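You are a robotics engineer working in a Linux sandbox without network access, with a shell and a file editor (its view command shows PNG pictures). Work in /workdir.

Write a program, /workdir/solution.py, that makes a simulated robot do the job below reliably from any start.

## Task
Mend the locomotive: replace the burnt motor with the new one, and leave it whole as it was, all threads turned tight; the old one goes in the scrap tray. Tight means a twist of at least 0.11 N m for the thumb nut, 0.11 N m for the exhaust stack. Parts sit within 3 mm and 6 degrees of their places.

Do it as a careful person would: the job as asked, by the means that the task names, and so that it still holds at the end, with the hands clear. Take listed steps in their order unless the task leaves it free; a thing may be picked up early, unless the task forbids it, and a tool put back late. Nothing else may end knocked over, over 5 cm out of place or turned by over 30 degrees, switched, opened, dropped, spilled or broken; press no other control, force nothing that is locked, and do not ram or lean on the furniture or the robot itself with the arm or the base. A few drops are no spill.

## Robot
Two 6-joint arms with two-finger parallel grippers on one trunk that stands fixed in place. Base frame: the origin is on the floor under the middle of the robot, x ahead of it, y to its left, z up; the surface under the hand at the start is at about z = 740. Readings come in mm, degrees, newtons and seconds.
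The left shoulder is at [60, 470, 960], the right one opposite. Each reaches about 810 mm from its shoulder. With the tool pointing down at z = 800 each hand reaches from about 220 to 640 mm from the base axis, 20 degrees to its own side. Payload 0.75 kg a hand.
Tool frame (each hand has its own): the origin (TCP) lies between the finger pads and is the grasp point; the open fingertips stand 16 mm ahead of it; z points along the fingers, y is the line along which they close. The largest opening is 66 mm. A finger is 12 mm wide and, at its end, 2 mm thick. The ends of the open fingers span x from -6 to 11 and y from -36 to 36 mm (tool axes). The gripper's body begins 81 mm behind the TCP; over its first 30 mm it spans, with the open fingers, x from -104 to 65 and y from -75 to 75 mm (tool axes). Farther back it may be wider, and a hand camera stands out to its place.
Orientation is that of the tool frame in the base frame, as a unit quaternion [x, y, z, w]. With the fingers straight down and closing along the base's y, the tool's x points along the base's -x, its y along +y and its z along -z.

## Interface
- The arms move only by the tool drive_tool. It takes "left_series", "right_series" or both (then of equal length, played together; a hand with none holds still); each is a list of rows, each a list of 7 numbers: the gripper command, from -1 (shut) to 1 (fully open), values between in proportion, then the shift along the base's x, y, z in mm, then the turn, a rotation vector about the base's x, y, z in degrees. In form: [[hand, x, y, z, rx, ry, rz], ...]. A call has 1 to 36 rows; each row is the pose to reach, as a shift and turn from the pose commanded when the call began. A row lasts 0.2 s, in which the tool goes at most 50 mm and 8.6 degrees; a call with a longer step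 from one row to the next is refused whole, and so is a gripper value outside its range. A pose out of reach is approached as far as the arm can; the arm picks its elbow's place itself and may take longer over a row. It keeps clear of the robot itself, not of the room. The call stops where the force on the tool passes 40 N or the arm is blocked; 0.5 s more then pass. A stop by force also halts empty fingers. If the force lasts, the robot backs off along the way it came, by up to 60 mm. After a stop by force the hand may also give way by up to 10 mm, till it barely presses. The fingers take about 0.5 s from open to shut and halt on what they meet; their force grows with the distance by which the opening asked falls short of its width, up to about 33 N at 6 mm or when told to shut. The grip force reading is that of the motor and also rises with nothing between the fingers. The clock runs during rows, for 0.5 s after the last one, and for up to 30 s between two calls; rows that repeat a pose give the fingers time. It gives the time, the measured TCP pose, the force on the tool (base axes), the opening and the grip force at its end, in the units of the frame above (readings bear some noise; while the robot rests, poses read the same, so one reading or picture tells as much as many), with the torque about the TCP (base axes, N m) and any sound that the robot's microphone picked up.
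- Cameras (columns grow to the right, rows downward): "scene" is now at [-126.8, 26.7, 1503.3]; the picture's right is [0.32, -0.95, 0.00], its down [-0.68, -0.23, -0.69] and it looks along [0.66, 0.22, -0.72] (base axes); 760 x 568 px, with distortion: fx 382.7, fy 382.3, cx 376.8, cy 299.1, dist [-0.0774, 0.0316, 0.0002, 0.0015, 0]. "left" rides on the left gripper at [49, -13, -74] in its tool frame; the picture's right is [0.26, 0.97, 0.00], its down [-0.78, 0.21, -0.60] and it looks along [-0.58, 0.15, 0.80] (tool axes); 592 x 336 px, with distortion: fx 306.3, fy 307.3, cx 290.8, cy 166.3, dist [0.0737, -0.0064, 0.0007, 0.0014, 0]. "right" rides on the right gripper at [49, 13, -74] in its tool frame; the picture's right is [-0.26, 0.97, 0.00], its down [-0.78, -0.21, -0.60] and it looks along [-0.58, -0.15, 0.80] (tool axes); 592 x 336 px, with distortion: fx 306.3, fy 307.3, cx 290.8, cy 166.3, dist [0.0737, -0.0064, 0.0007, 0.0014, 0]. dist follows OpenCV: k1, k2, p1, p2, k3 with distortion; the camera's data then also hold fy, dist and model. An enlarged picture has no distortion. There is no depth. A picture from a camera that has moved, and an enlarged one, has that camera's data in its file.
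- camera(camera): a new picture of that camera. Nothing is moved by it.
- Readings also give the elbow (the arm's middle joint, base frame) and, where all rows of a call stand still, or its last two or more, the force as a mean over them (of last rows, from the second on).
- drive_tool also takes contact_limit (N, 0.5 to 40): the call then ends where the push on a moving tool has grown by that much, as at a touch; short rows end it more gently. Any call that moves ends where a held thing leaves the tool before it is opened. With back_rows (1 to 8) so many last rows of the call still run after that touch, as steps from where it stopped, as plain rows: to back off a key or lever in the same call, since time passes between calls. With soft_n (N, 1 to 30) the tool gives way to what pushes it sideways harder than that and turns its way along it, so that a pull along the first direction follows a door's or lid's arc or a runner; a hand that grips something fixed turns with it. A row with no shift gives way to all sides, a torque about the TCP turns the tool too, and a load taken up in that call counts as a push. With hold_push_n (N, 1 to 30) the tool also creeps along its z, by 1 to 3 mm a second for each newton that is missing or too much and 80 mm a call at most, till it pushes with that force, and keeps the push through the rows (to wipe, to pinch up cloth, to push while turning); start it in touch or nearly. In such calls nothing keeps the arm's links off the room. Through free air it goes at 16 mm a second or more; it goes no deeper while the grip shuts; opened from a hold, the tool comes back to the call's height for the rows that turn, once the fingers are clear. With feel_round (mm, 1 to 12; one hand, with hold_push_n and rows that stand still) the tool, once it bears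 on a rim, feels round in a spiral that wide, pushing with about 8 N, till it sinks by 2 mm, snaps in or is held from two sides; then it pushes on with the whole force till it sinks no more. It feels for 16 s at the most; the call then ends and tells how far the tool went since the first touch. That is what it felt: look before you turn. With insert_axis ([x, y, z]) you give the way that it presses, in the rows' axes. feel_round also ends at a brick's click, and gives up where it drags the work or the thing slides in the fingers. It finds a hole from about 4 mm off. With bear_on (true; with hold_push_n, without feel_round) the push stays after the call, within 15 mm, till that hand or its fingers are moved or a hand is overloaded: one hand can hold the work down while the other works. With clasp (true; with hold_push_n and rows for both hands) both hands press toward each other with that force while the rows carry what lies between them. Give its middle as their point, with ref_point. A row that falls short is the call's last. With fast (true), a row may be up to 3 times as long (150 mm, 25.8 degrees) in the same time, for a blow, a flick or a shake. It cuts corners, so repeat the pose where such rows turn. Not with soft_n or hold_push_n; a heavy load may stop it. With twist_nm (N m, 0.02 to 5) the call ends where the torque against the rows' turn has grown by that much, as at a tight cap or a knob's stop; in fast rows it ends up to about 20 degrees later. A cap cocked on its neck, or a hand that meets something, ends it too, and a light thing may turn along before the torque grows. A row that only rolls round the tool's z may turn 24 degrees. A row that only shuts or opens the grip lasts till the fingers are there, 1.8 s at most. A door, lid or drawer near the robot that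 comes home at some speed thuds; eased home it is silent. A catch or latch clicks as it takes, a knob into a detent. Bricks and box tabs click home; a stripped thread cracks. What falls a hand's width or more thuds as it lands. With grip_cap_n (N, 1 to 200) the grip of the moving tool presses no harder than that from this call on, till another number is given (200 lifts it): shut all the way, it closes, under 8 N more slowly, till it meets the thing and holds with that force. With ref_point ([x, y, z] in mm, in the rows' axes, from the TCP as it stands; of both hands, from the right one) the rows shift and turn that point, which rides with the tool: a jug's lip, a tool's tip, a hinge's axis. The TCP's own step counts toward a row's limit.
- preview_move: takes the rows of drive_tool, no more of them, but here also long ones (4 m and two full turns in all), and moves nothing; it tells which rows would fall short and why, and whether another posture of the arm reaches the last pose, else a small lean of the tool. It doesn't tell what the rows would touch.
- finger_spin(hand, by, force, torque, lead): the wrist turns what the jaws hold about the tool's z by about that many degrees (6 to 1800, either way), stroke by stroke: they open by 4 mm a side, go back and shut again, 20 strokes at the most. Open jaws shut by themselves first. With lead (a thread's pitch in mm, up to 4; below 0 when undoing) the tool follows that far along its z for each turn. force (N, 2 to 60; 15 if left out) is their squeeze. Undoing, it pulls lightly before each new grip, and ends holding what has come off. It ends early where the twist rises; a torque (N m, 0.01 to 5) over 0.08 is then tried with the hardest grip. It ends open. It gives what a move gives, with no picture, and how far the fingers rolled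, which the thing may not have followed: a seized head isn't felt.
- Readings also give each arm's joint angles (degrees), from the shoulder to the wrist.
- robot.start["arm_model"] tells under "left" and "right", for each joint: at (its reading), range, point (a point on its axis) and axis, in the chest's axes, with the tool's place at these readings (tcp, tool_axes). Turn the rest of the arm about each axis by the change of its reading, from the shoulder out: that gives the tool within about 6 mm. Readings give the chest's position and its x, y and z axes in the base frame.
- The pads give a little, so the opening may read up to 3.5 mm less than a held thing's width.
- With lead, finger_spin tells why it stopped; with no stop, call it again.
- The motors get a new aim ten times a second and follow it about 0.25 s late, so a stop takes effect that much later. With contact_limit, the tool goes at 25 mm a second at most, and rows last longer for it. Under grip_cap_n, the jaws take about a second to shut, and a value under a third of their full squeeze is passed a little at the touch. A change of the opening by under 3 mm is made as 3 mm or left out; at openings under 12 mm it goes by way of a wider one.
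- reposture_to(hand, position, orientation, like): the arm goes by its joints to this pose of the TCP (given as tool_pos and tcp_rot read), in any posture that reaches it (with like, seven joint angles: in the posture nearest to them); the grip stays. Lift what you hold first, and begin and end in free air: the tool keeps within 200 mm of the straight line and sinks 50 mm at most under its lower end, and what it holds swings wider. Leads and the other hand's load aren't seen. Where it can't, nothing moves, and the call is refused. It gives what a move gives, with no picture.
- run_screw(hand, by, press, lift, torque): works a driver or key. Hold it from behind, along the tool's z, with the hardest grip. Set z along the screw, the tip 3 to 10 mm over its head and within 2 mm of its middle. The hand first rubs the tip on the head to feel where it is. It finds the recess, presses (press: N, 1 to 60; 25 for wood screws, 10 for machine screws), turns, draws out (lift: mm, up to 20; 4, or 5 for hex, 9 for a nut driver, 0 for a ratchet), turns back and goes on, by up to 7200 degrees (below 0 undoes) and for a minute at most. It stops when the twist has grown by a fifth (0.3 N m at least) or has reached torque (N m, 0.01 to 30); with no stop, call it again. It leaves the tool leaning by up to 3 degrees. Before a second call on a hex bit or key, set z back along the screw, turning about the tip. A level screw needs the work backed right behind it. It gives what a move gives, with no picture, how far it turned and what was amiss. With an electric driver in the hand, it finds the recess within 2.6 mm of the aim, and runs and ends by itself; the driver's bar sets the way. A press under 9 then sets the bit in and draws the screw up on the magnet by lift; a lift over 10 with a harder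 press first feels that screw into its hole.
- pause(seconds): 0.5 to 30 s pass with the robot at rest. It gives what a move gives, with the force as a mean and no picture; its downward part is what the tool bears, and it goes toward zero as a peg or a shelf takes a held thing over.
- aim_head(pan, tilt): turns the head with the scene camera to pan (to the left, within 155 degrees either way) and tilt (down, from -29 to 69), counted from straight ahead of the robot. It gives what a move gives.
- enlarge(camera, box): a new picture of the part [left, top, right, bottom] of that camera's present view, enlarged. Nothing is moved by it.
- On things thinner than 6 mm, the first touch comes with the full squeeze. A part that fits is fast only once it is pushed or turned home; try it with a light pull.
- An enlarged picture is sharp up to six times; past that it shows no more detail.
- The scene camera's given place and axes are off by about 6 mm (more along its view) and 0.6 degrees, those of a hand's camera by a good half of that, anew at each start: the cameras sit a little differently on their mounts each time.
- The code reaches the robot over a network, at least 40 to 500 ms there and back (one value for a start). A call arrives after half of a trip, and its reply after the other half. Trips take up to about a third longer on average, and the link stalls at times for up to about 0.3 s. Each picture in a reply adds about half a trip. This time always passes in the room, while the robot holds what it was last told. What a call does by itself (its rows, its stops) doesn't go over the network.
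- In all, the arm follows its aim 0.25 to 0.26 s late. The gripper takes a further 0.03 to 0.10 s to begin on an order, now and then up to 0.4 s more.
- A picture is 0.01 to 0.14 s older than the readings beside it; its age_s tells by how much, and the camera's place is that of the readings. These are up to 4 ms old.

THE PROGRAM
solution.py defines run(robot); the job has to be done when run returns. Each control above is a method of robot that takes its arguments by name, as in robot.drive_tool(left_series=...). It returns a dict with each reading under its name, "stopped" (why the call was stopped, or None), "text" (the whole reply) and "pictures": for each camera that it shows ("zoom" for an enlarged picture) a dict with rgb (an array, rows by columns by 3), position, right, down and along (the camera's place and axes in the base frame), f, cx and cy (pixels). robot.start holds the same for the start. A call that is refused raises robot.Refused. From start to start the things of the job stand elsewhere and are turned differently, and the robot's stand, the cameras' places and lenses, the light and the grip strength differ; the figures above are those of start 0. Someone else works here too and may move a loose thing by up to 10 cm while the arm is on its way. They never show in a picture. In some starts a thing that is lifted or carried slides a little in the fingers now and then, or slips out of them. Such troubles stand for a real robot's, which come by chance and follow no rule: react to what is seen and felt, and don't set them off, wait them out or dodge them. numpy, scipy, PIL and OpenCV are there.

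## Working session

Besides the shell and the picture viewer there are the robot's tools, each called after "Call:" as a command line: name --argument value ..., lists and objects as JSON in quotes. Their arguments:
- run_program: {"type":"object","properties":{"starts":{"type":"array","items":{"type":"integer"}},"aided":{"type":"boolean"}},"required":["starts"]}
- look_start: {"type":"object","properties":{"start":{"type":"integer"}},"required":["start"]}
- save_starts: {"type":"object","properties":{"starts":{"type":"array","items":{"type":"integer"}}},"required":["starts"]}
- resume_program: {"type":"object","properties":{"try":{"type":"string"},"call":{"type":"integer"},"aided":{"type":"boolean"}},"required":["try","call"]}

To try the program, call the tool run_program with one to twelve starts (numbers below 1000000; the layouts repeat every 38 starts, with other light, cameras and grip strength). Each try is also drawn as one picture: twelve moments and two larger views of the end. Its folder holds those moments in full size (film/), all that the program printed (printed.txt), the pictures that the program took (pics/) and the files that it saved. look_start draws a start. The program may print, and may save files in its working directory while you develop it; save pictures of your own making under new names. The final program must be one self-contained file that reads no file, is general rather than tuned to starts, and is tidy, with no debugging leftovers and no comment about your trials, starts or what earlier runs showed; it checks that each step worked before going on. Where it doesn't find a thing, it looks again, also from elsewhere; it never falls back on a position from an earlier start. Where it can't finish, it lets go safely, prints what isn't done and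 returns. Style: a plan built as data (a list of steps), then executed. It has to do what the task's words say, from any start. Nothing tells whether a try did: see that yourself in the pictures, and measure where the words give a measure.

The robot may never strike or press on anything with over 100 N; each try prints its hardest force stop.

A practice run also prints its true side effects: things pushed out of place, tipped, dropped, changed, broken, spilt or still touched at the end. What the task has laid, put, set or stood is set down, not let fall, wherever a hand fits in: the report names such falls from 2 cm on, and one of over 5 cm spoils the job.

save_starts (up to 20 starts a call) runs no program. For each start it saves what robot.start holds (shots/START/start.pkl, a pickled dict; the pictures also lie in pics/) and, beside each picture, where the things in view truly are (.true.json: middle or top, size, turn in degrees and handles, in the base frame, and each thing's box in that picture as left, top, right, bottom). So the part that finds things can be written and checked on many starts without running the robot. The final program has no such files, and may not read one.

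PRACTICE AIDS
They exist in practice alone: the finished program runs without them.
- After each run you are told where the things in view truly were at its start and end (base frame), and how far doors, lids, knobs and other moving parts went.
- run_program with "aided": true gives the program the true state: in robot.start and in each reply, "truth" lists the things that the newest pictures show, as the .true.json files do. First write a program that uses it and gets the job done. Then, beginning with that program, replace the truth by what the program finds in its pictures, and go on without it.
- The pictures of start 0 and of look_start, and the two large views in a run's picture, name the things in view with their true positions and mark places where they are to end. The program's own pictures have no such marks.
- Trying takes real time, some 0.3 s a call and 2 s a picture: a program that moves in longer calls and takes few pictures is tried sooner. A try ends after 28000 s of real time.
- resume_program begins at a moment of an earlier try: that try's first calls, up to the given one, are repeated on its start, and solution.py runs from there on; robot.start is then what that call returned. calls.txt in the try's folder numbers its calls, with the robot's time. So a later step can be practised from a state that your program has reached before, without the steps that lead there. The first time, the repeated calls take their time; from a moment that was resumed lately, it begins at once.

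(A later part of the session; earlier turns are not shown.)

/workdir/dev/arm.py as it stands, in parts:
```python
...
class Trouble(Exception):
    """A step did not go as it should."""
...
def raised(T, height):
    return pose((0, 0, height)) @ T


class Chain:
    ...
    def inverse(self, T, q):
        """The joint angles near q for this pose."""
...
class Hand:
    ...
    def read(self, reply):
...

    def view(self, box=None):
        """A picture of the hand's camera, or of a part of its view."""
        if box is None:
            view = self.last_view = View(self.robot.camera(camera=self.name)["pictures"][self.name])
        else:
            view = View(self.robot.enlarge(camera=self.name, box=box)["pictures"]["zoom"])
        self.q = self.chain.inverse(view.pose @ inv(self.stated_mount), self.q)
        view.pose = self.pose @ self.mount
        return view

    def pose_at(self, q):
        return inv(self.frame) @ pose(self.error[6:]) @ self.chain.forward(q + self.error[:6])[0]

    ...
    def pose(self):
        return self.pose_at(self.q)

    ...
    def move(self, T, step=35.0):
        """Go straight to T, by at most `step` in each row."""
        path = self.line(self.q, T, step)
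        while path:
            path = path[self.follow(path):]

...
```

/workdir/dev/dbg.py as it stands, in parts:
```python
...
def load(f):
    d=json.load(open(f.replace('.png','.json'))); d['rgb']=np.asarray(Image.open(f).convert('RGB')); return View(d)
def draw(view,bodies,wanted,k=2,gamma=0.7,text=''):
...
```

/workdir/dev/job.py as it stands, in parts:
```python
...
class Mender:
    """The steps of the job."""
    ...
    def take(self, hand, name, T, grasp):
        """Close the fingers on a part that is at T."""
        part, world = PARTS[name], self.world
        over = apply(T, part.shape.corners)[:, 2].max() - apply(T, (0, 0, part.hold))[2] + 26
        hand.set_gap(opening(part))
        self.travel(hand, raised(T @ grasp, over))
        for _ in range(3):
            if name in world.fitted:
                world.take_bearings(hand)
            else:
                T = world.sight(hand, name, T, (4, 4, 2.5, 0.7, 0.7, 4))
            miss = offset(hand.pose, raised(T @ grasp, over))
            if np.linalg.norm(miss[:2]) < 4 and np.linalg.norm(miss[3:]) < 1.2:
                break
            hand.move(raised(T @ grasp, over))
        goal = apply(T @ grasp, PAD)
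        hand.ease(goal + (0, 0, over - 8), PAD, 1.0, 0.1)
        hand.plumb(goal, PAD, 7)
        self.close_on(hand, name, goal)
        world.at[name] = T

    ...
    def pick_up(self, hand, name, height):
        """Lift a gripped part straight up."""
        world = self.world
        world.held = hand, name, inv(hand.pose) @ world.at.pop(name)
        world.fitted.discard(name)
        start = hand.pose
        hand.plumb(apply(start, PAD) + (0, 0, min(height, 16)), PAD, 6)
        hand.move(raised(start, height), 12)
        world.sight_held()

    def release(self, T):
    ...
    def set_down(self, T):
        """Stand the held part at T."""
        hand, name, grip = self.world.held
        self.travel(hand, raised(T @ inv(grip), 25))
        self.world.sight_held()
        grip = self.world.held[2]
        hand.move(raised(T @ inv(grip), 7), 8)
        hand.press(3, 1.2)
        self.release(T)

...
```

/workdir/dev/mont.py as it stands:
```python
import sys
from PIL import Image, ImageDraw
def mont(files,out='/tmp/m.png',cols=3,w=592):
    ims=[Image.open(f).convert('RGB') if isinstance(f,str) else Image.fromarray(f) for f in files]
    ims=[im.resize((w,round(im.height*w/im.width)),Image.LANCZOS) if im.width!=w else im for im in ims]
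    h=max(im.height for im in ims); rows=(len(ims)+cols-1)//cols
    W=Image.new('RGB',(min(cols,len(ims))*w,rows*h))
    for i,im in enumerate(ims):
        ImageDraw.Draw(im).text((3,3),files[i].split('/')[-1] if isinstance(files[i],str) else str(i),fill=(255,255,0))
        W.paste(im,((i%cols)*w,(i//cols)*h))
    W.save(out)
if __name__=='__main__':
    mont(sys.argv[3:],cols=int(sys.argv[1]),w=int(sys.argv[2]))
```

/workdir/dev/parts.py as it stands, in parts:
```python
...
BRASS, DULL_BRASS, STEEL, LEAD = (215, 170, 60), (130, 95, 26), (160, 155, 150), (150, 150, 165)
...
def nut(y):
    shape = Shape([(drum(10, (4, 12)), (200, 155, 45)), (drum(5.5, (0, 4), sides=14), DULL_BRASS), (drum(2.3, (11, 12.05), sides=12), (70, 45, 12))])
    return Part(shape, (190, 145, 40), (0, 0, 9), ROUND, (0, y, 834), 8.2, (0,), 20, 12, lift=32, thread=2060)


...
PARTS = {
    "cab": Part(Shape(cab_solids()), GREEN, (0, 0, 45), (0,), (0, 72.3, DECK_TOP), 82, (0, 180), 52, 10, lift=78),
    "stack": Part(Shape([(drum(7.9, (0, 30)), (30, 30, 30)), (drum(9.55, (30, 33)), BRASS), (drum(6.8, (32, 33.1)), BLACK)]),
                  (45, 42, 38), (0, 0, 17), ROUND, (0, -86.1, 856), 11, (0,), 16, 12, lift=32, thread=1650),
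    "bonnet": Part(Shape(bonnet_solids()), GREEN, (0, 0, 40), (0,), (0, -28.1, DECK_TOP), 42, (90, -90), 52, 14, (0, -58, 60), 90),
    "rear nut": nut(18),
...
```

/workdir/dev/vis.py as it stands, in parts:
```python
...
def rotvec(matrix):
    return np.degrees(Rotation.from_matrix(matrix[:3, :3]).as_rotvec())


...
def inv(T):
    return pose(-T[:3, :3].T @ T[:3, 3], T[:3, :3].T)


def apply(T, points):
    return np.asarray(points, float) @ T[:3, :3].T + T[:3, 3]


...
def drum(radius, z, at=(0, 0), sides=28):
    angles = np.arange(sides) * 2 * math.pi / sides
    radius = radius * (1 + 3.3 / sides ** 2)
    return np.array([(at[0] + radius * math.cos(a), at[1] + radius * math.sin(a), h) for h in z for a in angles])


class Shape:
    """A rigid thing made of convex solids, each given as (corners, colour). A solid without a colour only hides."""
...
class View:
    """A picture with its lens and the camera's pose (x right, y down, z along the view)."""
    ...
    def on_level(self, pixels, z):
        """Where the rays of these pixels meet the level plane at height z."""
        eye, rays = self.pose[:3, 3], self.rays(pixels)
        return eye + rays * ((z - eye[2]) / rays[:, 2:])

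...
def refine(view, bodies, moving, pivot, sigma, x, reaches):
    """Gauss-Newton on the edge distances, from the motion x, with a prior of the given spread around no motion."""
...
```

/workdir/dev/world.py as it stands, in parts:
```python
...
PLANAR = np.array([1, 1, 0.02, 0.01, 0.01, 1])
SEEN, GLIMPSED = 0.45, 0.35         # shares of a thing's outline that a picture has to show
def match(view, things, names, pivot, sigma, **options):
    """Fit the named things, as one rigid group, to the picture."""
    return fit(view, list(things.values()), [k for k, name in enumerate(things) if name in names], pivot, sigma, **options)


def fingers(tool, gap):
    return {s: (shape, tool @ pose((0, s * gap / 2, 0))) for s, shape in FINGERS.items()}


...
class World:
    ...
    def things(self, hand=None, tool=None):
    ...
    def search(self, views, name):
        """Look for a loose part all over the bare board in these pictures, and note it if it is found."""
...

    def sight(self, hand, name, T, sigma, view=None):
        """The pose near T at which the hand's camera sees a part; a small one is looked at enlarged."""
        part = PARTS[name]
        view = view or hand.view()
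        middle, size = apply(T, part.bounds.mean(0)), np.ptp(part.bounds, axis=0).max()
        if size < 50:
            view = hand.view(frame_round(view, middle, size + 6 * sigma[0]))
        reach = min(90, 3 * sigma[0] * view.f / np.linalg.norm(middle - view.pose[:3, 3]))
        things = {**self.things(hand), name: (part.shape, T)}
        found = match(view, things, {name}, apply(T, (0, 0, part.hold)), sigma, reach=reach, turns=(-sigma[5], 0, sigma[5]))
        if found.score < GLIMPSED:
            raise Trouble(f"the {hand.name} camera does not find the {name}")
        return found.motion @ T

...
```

View /tmp/m.png

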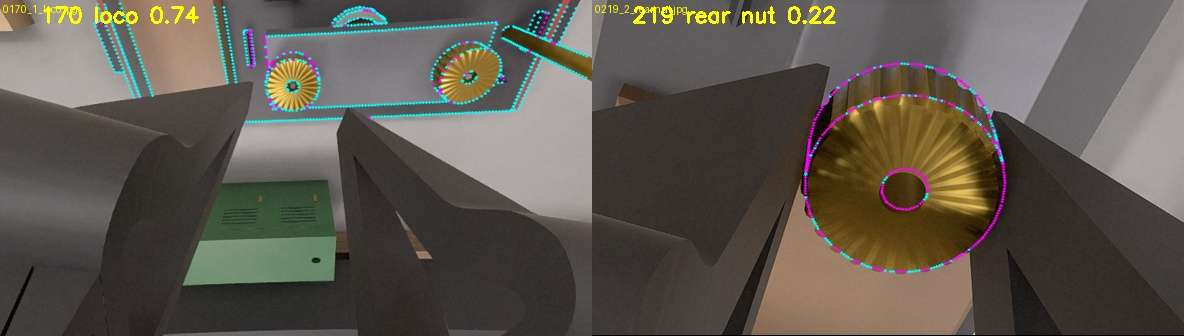

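```bash
cd /workdir; cat > dev/off.py <<'E'
"""offline: load a checkpoint without a robot"""
import pickle, sys, time
from job import *
from dbg import draw
from mont import mont
np.set_printoptions(precision=2,suppress=True,linewidth=200)
class Fake:
    def __init__(s,n=11): s.start=pickle.load(open('/workdir/shots/%d/start.pkl'%n,'rb'))
def restore(f):
    d=pickle.load(open(f,'rb')); M=Mender(Fake())
    for h,s in zip(M.hands,d['hands']): h.__dict__.update(s)
    M.world.__dict__.update(d['world'])
    if d['held']: M.world.held=([h for h in M.hands if h.name==d['held'][0]][0],)+tuple(d['held'][1:])
    return M
def overlay(view,things,names,F,k=2):
    B=[(sh,F.motion@T if n in names else T) for n,(sh,T) in things.items()]
    return draw(view,B,[i for i,n in enumerate(things) if n in names],k=k,text='%.2f'%F.score)
E
cd dev; python3 - <<'E'
from off import *
M=restore('/workdir/runs/030_start11/fail.pkl'); w=M.world; h,name,g=w.held; v=h.last_view
ims=[]
for col in ((200,155,45),(150,115,40),(120,92,32)):
    sh=Shape([(drum(10, (4, 12)), col), (drum(5.5, (0, 4), sides=14), DULL_BRASS), (drum(2.3, (11, 12.05), sides=12), (70, 45, 12))])
    th={**w.things(h),name:(sh,h.pose@g)}
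    F=match(v,th,{name},apply(h.pose@g,(0,0,8)),(2,2,2,4,4,4),reach=18); print(col,F.x,F.score,F.count,np.sqrt(np.diag(np.linalg.inv(F.info+np.eye(6)/16))))
    ims.append(overlay(v,th,{name},F,4)[100:700,800:1500])
mont(ims,cols=3,w=600)
E
tail -60 ../runs/030_start11/calls.txt | awk '{printf "%s:%s:%s ",$1,$2,$4}'
```

```text
(200, 155, 45) [-0.98 -1.15  0.06  0.83  0.13 -0.2 ] 0.4015827345334576 101 [0.32 0.52 0.99 2.02 2.4  3.76]
(150, 115, 40) [-0.98 -1.17  0.14  0.79  0.13 -0.12] 0.44791749857206525 101 [0.32 0.51 0.97 2.06 2.42 3.75]
(120, 92, 32) [-0.96 -1.11  0.05  0.88  0.04 -0.04] 0.4681285540767835 101 [0.31 0.5  0.93 2.01 2.38 3.72]
160:411.9:drive_tool 161:413.8:drive_tool 162:416.2:drive_tool 163:419.9:drive_tool 164:420.3:enlarge 165:420.9:enlarge 166:421.5:enlarge 167:423.0:drive_tool 168:429.9:drive_tool 169:432.0:drive_tool 170:432.3:camera 171:434.5:drive_tool 172:435.8:drive_tool 173:437.3:drive_tool 174:438.5:drive_tool 175:439.8:drive_tool 176:441.1:drive_tool 177:445.4:drive_tool 178:446.7:drive_tool 179:449.9:drive_tool 180:451.2:drive_tool 181:452.5:drive_tool 182:456.7:drive_tool 183:458.0:drive_tool 184:461.2:drive_tool 185:462.2:drive_tool 186:463.5:drive_tool 187:467.8:drive_tool 188:469.1:drive_tool 189:472.5:drive_tool 190:473.8:drive_tool 191:478.0:drive_tool 192:479.3:drive_tool 193:482.4:drive_tool 194:483.5:drive_tool 195:484.9:drive_tool 196:489.1:drive_tool 197:490.5:drive_tool 198:493.8:drive_tool 199:495.2:drive_tool 200:499.3:drive_tool 201:500.7:drive_tool 202:504.0:drive_tool 203:505.3:drive_tool 204:506.6:drive_tool 205:510.9:drive_tool 206:512.2:drive_tool 207:515.3:drive_tool 208:516.4:drive_tool 209:517.7:drive_tool 210:521.8:drive_tool 211:523.1:drive_tool 212:526.3:drive_tool 213:527.6:drive_tool 214:528.8:drive_tool 215:533.5:drive_tool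 216:534.8:drive_tool 217:536.2:drive_tool 218:536.6:camera 219:537.1:enlarge 
```

View /tmp/m.png

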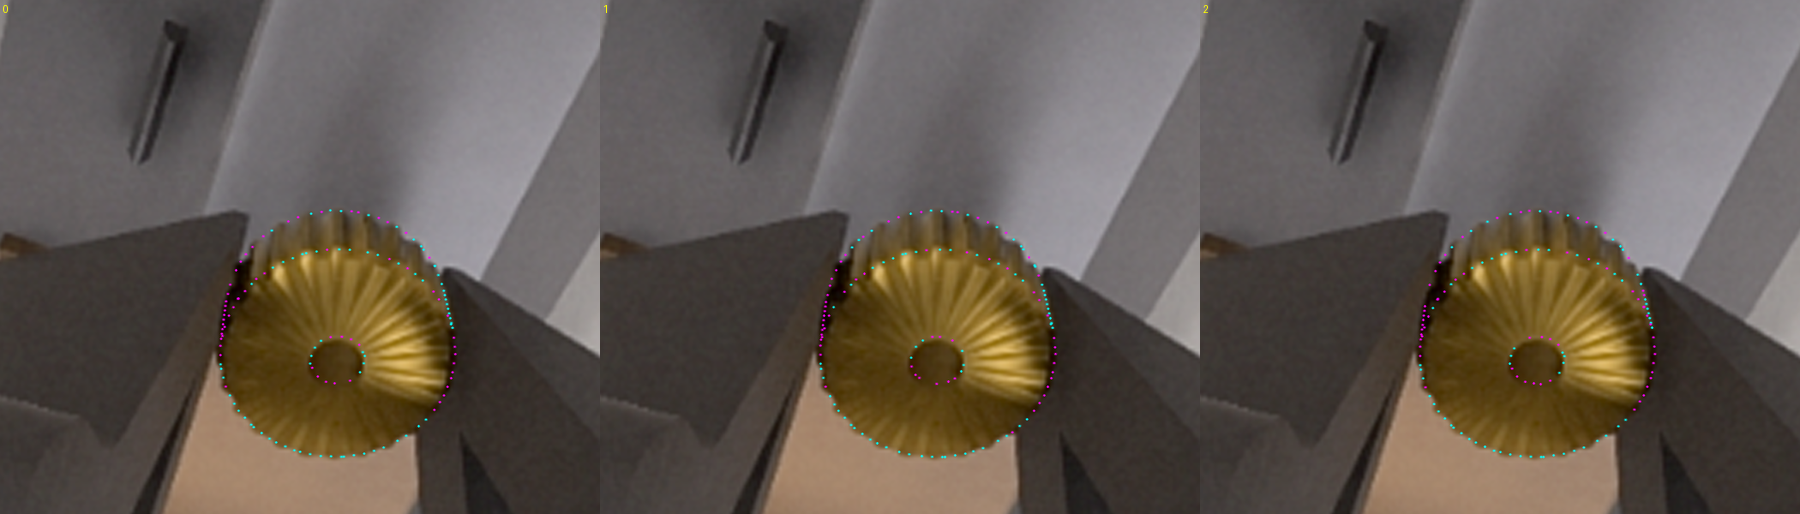

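```bash
cd /workdir; python3 - <<'E'
s=open('dev/world.py').read()
old=s[s.index("    def sight(self, hand"):]
new='''    def sight(self, hand, view, name, T, sigma):
        """The pose near T at which the hand's camera sees a part, or None."""
        part = PARTS[name]
        middle = apply(T, (0, 0, part.hold))
        reach = 3 * sigma[0] * view.f / np.linalg.norm(middle - view.pose[:3, 3])
        found = match(view, {**self.things(hand), name: (part.shape, T)}, {name}, middle, sigma, reach=reach, turns=(-sigma[5], 0, sigma[5]))
        return found.motion @ T if found.score > GLIMPSED - 0.07 and found.count > 25 else None

    def sight_held(self, view):
        """See how the held part sits in the fingers."""
        hand, name, grip = self.held
        seen = self.sight(hand, view, name, hand.pose @ grip, (2, 2, 2, 4, 4, 4))
        if seen is not None:
            self.held = hand, name, inv(hand.pose) @ seen
'''
s=s.replace(old,new)
open('dev/world.py','w').write(s)
s=open('dev/job.py').read()
s=s.replace('''                T = world.sight(hand, name, T, (4, 4, 2.5, 0.7, 0.7, 4))
''','''                T = world.sight(hand, hand.view(), name, T, (4, 4, 2.5, 0.7, 0.7, 4))
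                if T is None:
                    raise Trouble(f"the {name} is not where it was")
''')
s=s.replace('''        hand.move(raised(start, height), 12)
        world.sight_held()
''','''        hand.move(raised(start, height), 12)
''')
s=s.replace("self.world.sight_held()","self.world.sight_held(hand.view())")
open('dev/job.py','w').write(s)
s=open('dev/parts.py').read()
s=s.replace("(drum(10, (4, 12)), (200, 155, 45))","(drum(10, (4, 12)), (150, 115, 40))")
s=s.replace("(drum(9.55, (30, 33)), BRASS)","(drum(9.55, (30, 33)), (150, 115, 40))")
open('dev/parts.py','w').write(s)
s=open('dev/arm.py').read()
old=s[s.index("    def view(self"):s.index("    def pose_at(self")]
new='''    def view(self):
        """A picture of the hand's camera."""
        view = self.last_view = View(self.robot.camera(camera=self.name)["pictures"][self.name])
        self.q = self.chain.inverse(view.pose @ inv(self.stated_mount), self.q)
        view.pose = self.pose @ self.mount
        return view

'''
s=s.replace(old,new)
open('dev/arm.py','w').write(s)
E
```

```text
(no output)
```

Call:
resume_program --try "runs/029_start11" --call 166 --aided true

```text
start 11: the program ran to its end; ended at 794 s after 164 calls; force stops 0; side effects: none; picture: runs/031_start11/film.png
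truly, at the start (base frame, mm): new motor middle [407.0, 303.0, 774.0], turned -78.0 degrees; engine bonnet middle [385.0, 27.0, 825.0], turned -90.0 degrees; locomotive cab middle [385.0, 123.0, 846.0], turned -90.0 degrees; exhaust stack middle [385.0, -31.0, 872.0], turned -90.0 degrees; scrap tray top [435.0, -235.0, 756.0], turned 90.0 degrees; locomotive chassis middle [385.0, 55.0, 814.0], turned -90.0 degrees; locomotive project board middle [350.0, 55.0, 760.0], turned -90.0 degrees; scrap tray middle [435.0, -235.0, 763.0], turned -90.0 degrees; locomotive leaflet middle [644.0, 68.0, 873.0], turned -96.0 degrees
truly, at the end (base frame, mm): new motor middle [407.0, 303.0, 774.0], turned -78.0 degrees; ballast weight middle [310.0, 264.0, 757.0], turned -90.0 degrees; engine bonnet middle [236.0, 119.0, 783.0], turned -90.0 degrees; locomotive cab middle [249.0, 393.0, 804.0], turned -90.0 degrees; thumb nut middle [215.0, -105.0, 770.0], turned -178.0 degrees; exhaust stack middle [244.0, -32.0, 768.0], turned -67.0 degrees; burnt motor middle [386.0, 41.0, 801.0], turned -93.0 degrees; scrap tray top [435.0, -235.0, 756.0], turned 90.0 degrees; duster middle [480.0, 613.0, 757.0], its own corners [[500.0, 625.0, 741.0], [548.0, 683.0, 741.0], [475.0, 665.0, 743.0], [454.0, 510.0, 742.0]], 33% lying open; green t-shirt middle [551.0, -547.0, 776.0], its own corners (two of the hem, then the upper outer ends) [[631.0, -550.0, 743.0], [556.0, -569.0, 741.0], [533.0, -447.0, 741.0], [611.0, -618.0, 743.0]], the middle of its top edge [458.0, -493.0, 742.0], 17% lying open; scrap tray middle [435.0, -235.0, 763.0], turned -90.0 degrees
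```

```bash
cd /workdir; grep -v -e "rolled to 1[01]" -e "rolled to -1[01]" runs/031_start11/out.txt | grep -v "shut gap 1[78]" ; cd runs/031_start11; ls ov; python3 ../../dev/mont.py 2 760 $(ls pics/*zoom.png | tail -2)
```

```text
STEP 3 set_aside rear nut
   screwing rear nut left lean 0.0 stretch 525
   170 take_bearings/sight_loco loco x [ 0.3 -0.2 -0.8  0.1 -0.4  0. ] s0.76 n671
   213 rolled to 147 gap 18.7 pad [ -0.2  18.  843.5] tilt [0.1 0. ] M -0.08
   215 plumb x2 miss [ 0.2 -0.2  0.9]
   216 sight_held/sight rear nut x [-0.3 -0.4  0.4  0.5 -0.1  0.1] s0.44 n99
   216 comes_off/sight_loco loco x [-1.4  1.   0.1  0.  -0.2  0.2] s0.75 n252
   216 comes_off/sight_loco loco x [-1.3  1.6  0.  -0.2 -0.   0.2] s0.72 n286
   224 sight_held/sight rear nut x [-0.2  0.2  0.2 -0.3 -0.1  0.1] s0.44 n94
   226 press (3, 1.2) {} foot [-169.1 -162.1  771.8] F [-1.3, 6.6, 2.9] | left hand out of reach, approached as far as the arm can: row 1 (row 1: the arm would meet the robot's body; short by 0.0 mm and 0.0 degrees)
   233 survey/follow_board loco x [ 0.1  0.8 -0.  -0.   0.   0.1] s0.56 n2328
   233 survey/confirm rear nut x [-3.3  3.9 -0.  -0.   0.  -0. ] s0.40 n58
   at [-130.2  -89.6  752. ] | true thumb nut [  0. -45. 840.] y-88 t0; chassis [  0.   1. 814.] y-90 t0
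== saved s3 call 233 t 568.4 real 156
STEP 4 set_aside front nut
   screwing front nut left lean 0.0 stretch 574
   237 take_bearings/sight_loco loco x [-0.1  0.3  0.4  0.1 -0.3  0.3] s0.67 n603
   237 take_bearings/sight_loco loco x [ 0.   0.4  0.4  0.1 -0.1  0.3] s0.66 n624
   284 rolled to 148 gap 18.7 pad [ -0.2 -45.9 843.8] tilt [0.1 0.2] M -0.05
   286 plumb x2 miss [-0.2  0.2  0.2]
   287 sight_held/sight front nut x [-0.3 -1.1 -0.3  0.9 -0.2 -0.2] s0.45 n97
   287 comes_off/sight_loco loco x [-0.9  0.  -0.1 -0.1  0.1 -0.6] s0.67 n300
   287 comes_off/sight_loco loco x [-0.7  0.1 -0.2 -0.2  0.3 -0.6] s0.66 n330
   295 sight_held/sight front nut x [-0.  -0.1  0.2  0.2  0.3 -0. ] s0.30 n99
   297 press (3, 1.2) {} foot [-169.  -166.   766.6] F [-3.7, 9.6, 4.2] | 
   at [-165.  -162.7  752. ] | true thumb nut [-170. -160.  770.] y-178 t0; chassis [  0.   0. 814.] y-90 t0
== saved s4 call 304 t 738.4 real 333
STEP 5 set_aside ballast
   plan ballast left pitch 0 J6 [-37, -50] stretch [546, 325] to [-77.7 207.5 752. ] lean [0. 0.] [0. 0.]
   308 take_bearings/sight_loco loco x [-0.4  0.4 -0.5  0.2  0.1 -0.4] s0.70 n495
   308 take_bearings/sight_loco loco x [-0.5  0.9 -0.7 -0.1  0.1 -0.3] s0.69 n611
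   314 shut gap 29.5 pad [ -0.3 -14.1 831.7] tilt [ 0.1 -0.3]
   321 sight_held/sight ballast x [ 0.1 -0.2 -0.2 -1.4  0.7 -0.9] s0.33 n176
   323 press (3, 1.2) {} foot [-77.5 207.  752. ] F [-2.7, 3.6, 1.1] | 
   at [-75.8 209.1 752. ] | true ballast weight [-75. 209. 757.] y-90 t0; chassis [  0.   0. 814.] y-90 t0
== saved s5 call 330 t 792.5 real 396
STEP 6 scrap burnt motor
Traceback (most recent call last):
  File "/workdir/dev/harness.py", line 95, in run
    try: f(robot)
         ~^^^^^^^
  File "solution.py", line 5, in run
    R,M=begin(robot,'/workdir/runs/029_start11/s2.pkl'); steps(3,10)
                                                         ~~~~~^^^^^^
  File "/workdir/dev/harness.py", line 91, in steps
    getattr(M,action.__name__)(name); M.rest(); M.world.survey()
    ~~~~~~~~~~~~~~~~~~~~~~~~~~^^^^^^
  File "/workdir/dev/job.py", line 356, in scrap
    places = [self.world.at["tray"] @ pose((x, y, TRAY_FLOOR)) for x, y in ((0, 0),)]
              ~~~~~~~~~~~~~^^^^^^^^
KeyError: 'tray'

== saved fail call 330 t 792.5 real 396
0170_1_loco.jpg
0216_2_rearnut.jpg
0216_3_loco.jpg
0216_4_loco.jpg
0224_5_rearnut.jpg
0233_6_loco.jpg
0233_7_rearnut.jpg
0237_8_loco.jpg
0237_9_loco.jpg
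0287_0_frontnut.jpg
0287_1_loco.jpg
0287_2_loco.jpg
0295_3_frontnut.jpg
0308_4_loco.jpg
0308_5_loco.jpg
0321_6_ballast.jpg
```

View /tmp/m.png

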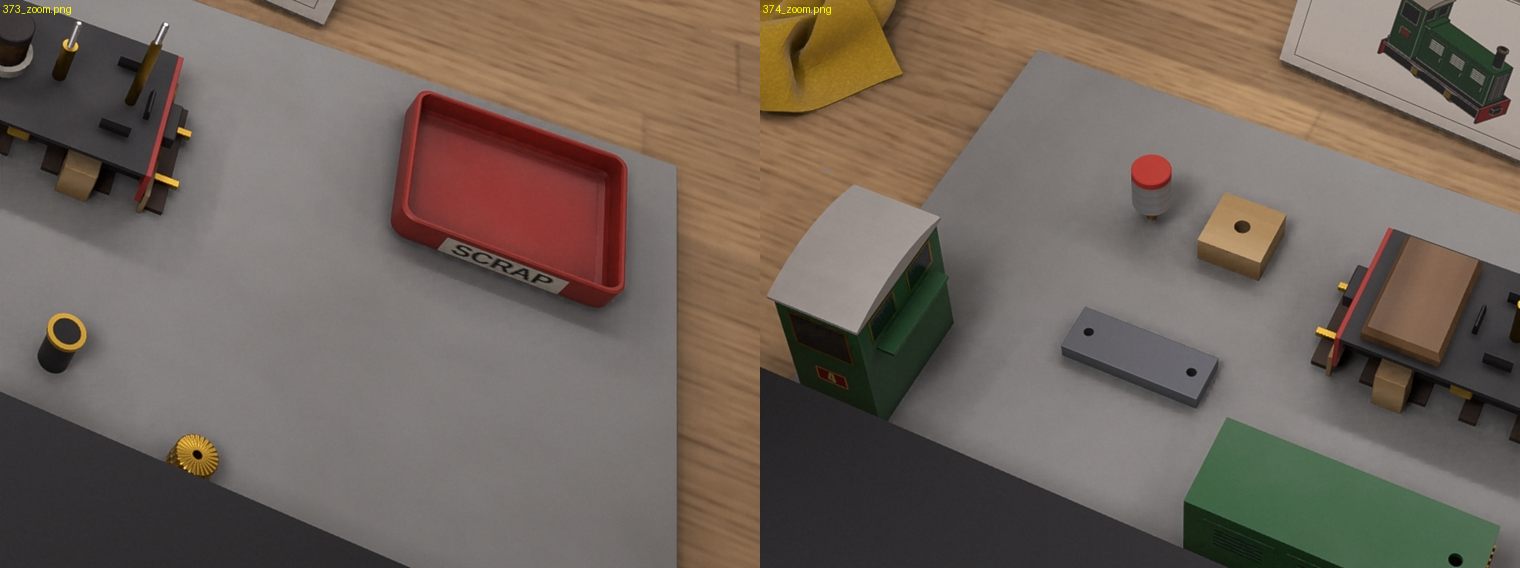

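```bash
cd /workdir/dev; python3 - <<'E'
from off import *
from dbg import load
import glob
v=load('/workdir/runs/028_start4/pics/005_scene.png')
for z in (800,833,860): print(z,v.on_level([(380,391),(100,389),(700,390)],z), v.on_level([(380,391)],752))
print(pickle.load(open('/workdir/shots/11/start.pkl','rb')).keys())
M=restore('/workdir/runs/031_start11/fail.pkl'); w=M.world
print(M.hands[0].frame, w.at.keys())
f=sorted(glob.glob('/workdir/runs/031_start11/pics/*zoom.png'))
v=load(f[-2]); v.pose=w.scene.pose
import world as W
T=pose((50,-290,752)); th={**w.things(),'tray':(PARTS['tray'].shape,T)}
F=match(v,th,{'tray'},(50,-290,760),6*PLANAR,reach=15); print(F.x,F.score,F.count)
_c=w.confirm
def c(view,name,T,s=6):
    r=_c(view,name,T,s); print(T[:3,3],rotvec(T),r[0]); return r
w.confirm=c; t=time.time(); w.search([v],'tray'); print(time.time()-t)
mont([overlay(v,th,{'tray'},F,3)[200:1000,1100:2000]],w=900)
E
```

```text
800 [[ 200.87   -5.71  800.  ]
 [ 199.18  519.68  800.  ]
 [ 197.01 -605.35  800.  ]] [[223.62  -6.11 752.  ]]
833 [[ 185.23   -5.44  833.  ]
 [ 183.62  495.    833.  ]
 [ 181.55 -576.59  833.  ]] [[223.62  -6.11 752.  ]]
860 [[ 172.43   -5.22  860.  ]
 [ 170.88  474.8   860.  ]
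 [ 168.91 -553.06  860.  ]] [[223.62  -6.11 752.  ]]
dict_keys(['stopped', 'text', 'time', 'left_tool_pos', 'left_tcp_rot', 'left_contact_force', 'left_moment', 'left_finger_gap', 'left_grasp_force', 'left_joint angles', 'left_elbow', 'right_tool_pos', 'right_tcp_rot', 'right_contact_force', 'right_moment', 'right_finger_gap', 'right_grasp_force', 'right_joint angles', 'right_elbow', 'chest position', 'chest axes', 'head pan, tilt', 'pictures', 'arm_model'])
[[  1.     0.01   0.   385.4 ]
 [ -0.01   1.     0.    59.29]
 [ -0.    -0.     1.    -0.03]
 [  0.     0.     0.     1.  ]] dict_keys(['burnt motor', 'new motor', 'cab', 'stack', 'bonnet', 'rear nut', 'front nut', 'ballast'])
[-0.42 -1.08  0.   -0.   -0.    0.08] 0.26874976564558295 460
[  47.35 -281.74  752.  ] [0. 0. 0.] 0.26926146100280807
[  47.35 -281.74  752.  ] [ 0.  0. 30.] 0.07360327101064666
[  47.35 -281.74  752.  ] [ 0.  0. 60.] 0.057181086969491784
[  47.35 -281.74  752.  ] [ 0.  0. 90.] 0.13120750268521705
[  47.35 -281.74  752.  ] [  0.   0. 120.] 0.06873787879148632
[  47.35 -281.74  752.  ] [  0.   0. 150.] 0.0801637272456064
[  39.5  -293.53  752.  ] [0. 0. 0.] 0.2696924451027799
[  39.5  -293.53  752.  ] [ 0.  0. 30.] 0.09784433308183182
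[  39.5  -293.53  752.  ] [ 0.  0. 60.] 0.06291549391460825
[  39.5  -293.53  752.  ] [ 0.  0. 90.] 0.1485917982836176
[  39.5  -293.53  752.  ] [  0.   0. 120.] 0.06801185355873794
[  39.5  -293.53  752.  ] [  0.   0. 150.] 0.0828745845304623
[  36.32 -342.19  752.  ] [0. 0. 0.] 0.09680942258035903
[  36.32 -342.19  752.  ] [ 0.  0. 30.] 0.04546437706531654
[  36.32 -342.19  752.  ] [ 0.  0. 60.] 0.033504002707193885
[  36.32 -342.19  752.  ] [ 0.  0. 90.] 0.08016224310719053
[  36.32 -342.19  752.  ] [  0.   0. 120.] 0.02643184244322664
[  36.32 -342.19  752.  ] [  0.   0. 150.] 0.03064211914961222
[  84.38 -268.51  752.  ] [0. 0. 0.] 0.040833407593325544
[  84.38 -268.51  752.  ] [ 0.  0. 30.] 0.024448187479243065
[  84.38 -268.51  752.  ] [ 0.  0. 60.] 0.02990720269586836
[  84.38 -268.51  752.  ] [ 0.  0. 90.] 0.10664019009022227
[  84.38 -268.51  752.  ] [  0.   0. 120.] 0.02844086275242027
[  84.38 -268.51  752.  ] [  0.   0. 150.] 0.03188123358452017
7.354205846786499
```

View /tmp/m.png

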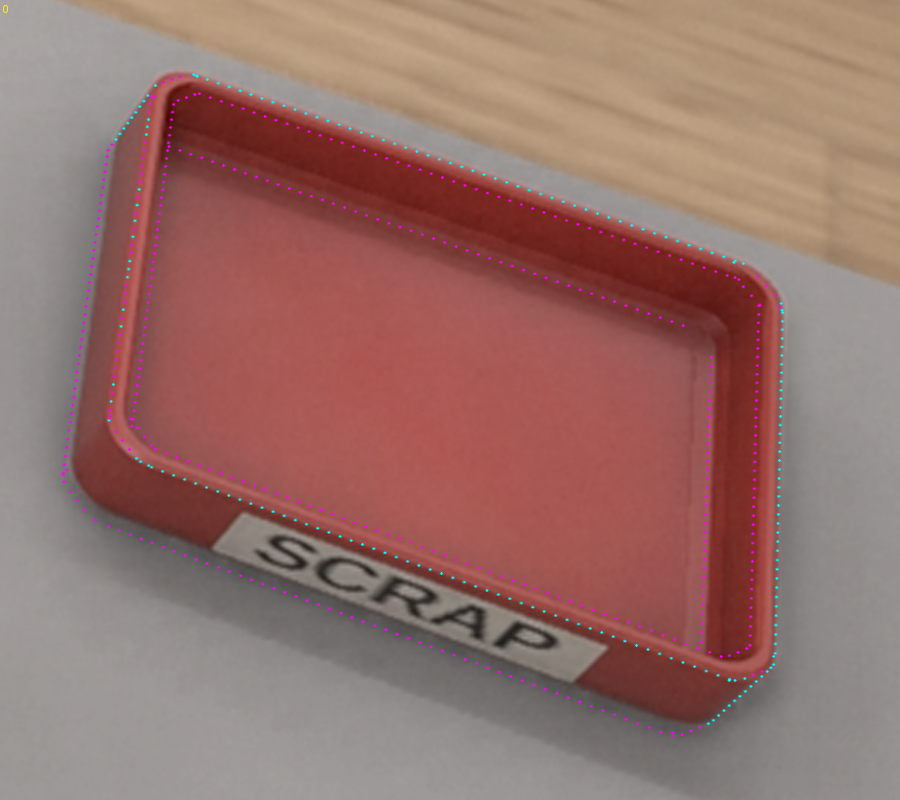

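```bash
cd /workdir/dev; python3 - <<'E'
from off import *
from dbg import load
import glob, itertools
M=restore('/workdir/runs/031_start11/fail.pkl'); w=M.world
f=sorted(glob.glob('/workdir/runs/031_start11/pics/*zoom.png'))
v=load(f[-2]); v.pose=w.scene.pose
def tray(foot,th,top,fl,col):
    wall=(150,48,42)
    def ring(inset,z): 
        return np.array([(sx*(45-7)+(7-inset)*math.cos(a)*1, sy*(55-7)+(7-inset)*math.sin(a),z) for (sx,sy),a0 in (((1,1),0),((-1,1),90),((-1,-1),180),((1,-1),270)) for a in np.radians([a0,a0+45,a0+90])])
    rs=[ring(foot,0),ring(foot+th,0),ring(top,22),ring(top+th,22)]
    return Shape([(np.vstack([ring(foot+th,0),ring(foot+th,fl)]),col)]+[(np.vstack([r[[k-1,k]] for r in rs]),wall) for k in range(12)])
res=[]
for p in itertools.product((1.5,2.5,3.5),(1.5,2.2),(0,.6),(2,4),((150,48,42),(110,35,30))):
    th={**w.things(),'tray':(tray(*p),pose((50,-290,752)))}
    F=match(v,th,{'tray'},(50,-290,760),6*PLANAR); F=refine(v,list(th.values()),[len(th)-1],np.array((50,-290,760.)),6*PLANAR,F.x,(3,2)); res.append((round(F.score,2),F.count,p,F.x[:2]))
res.sort(key=lambda r:-r[0])
for r in res[:6]: print(r)
th={**w.things(),'tray':(tray(*res[0][2]),pose((50,-290,752)))}
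F=match(v,th,{'tray'},(50,-290,760),6*PLANAR,reach=15)
mont([overlay(v,th,{'tray'},F,3)[200:1000,1100:2000]],w=700)
E
```

```text
(np.float64(0.44), 426, (1.5, 2.2, 0, 2, (110, 35, 30)), array([-0.41, -0.83]))
(np.float64(0.43), 433, (1.5, 2.2, 0, 4, (110, 35, 30)), array([-0.42, -0.82]))
(np.float64(0.4), 434, (2.5, 2.2, 0, 4, (110, 35, 30)), array([-0.37, -1.01]))
(np.float64(0.39), 427, (1.5, 2.2, 0, 2, (150, 48, 42)), array([-0.43, -0.71]))
(np.float64(0.39), 430, (2.5, 2.2, 0, 2, (110, 35, 30)), array([-0.4 , -1.05]))
(np.float64(0.39), 431, (3.5, 2.2, 0, 2, (110, 35, 30)), array([-0.44, -1.03]))
```

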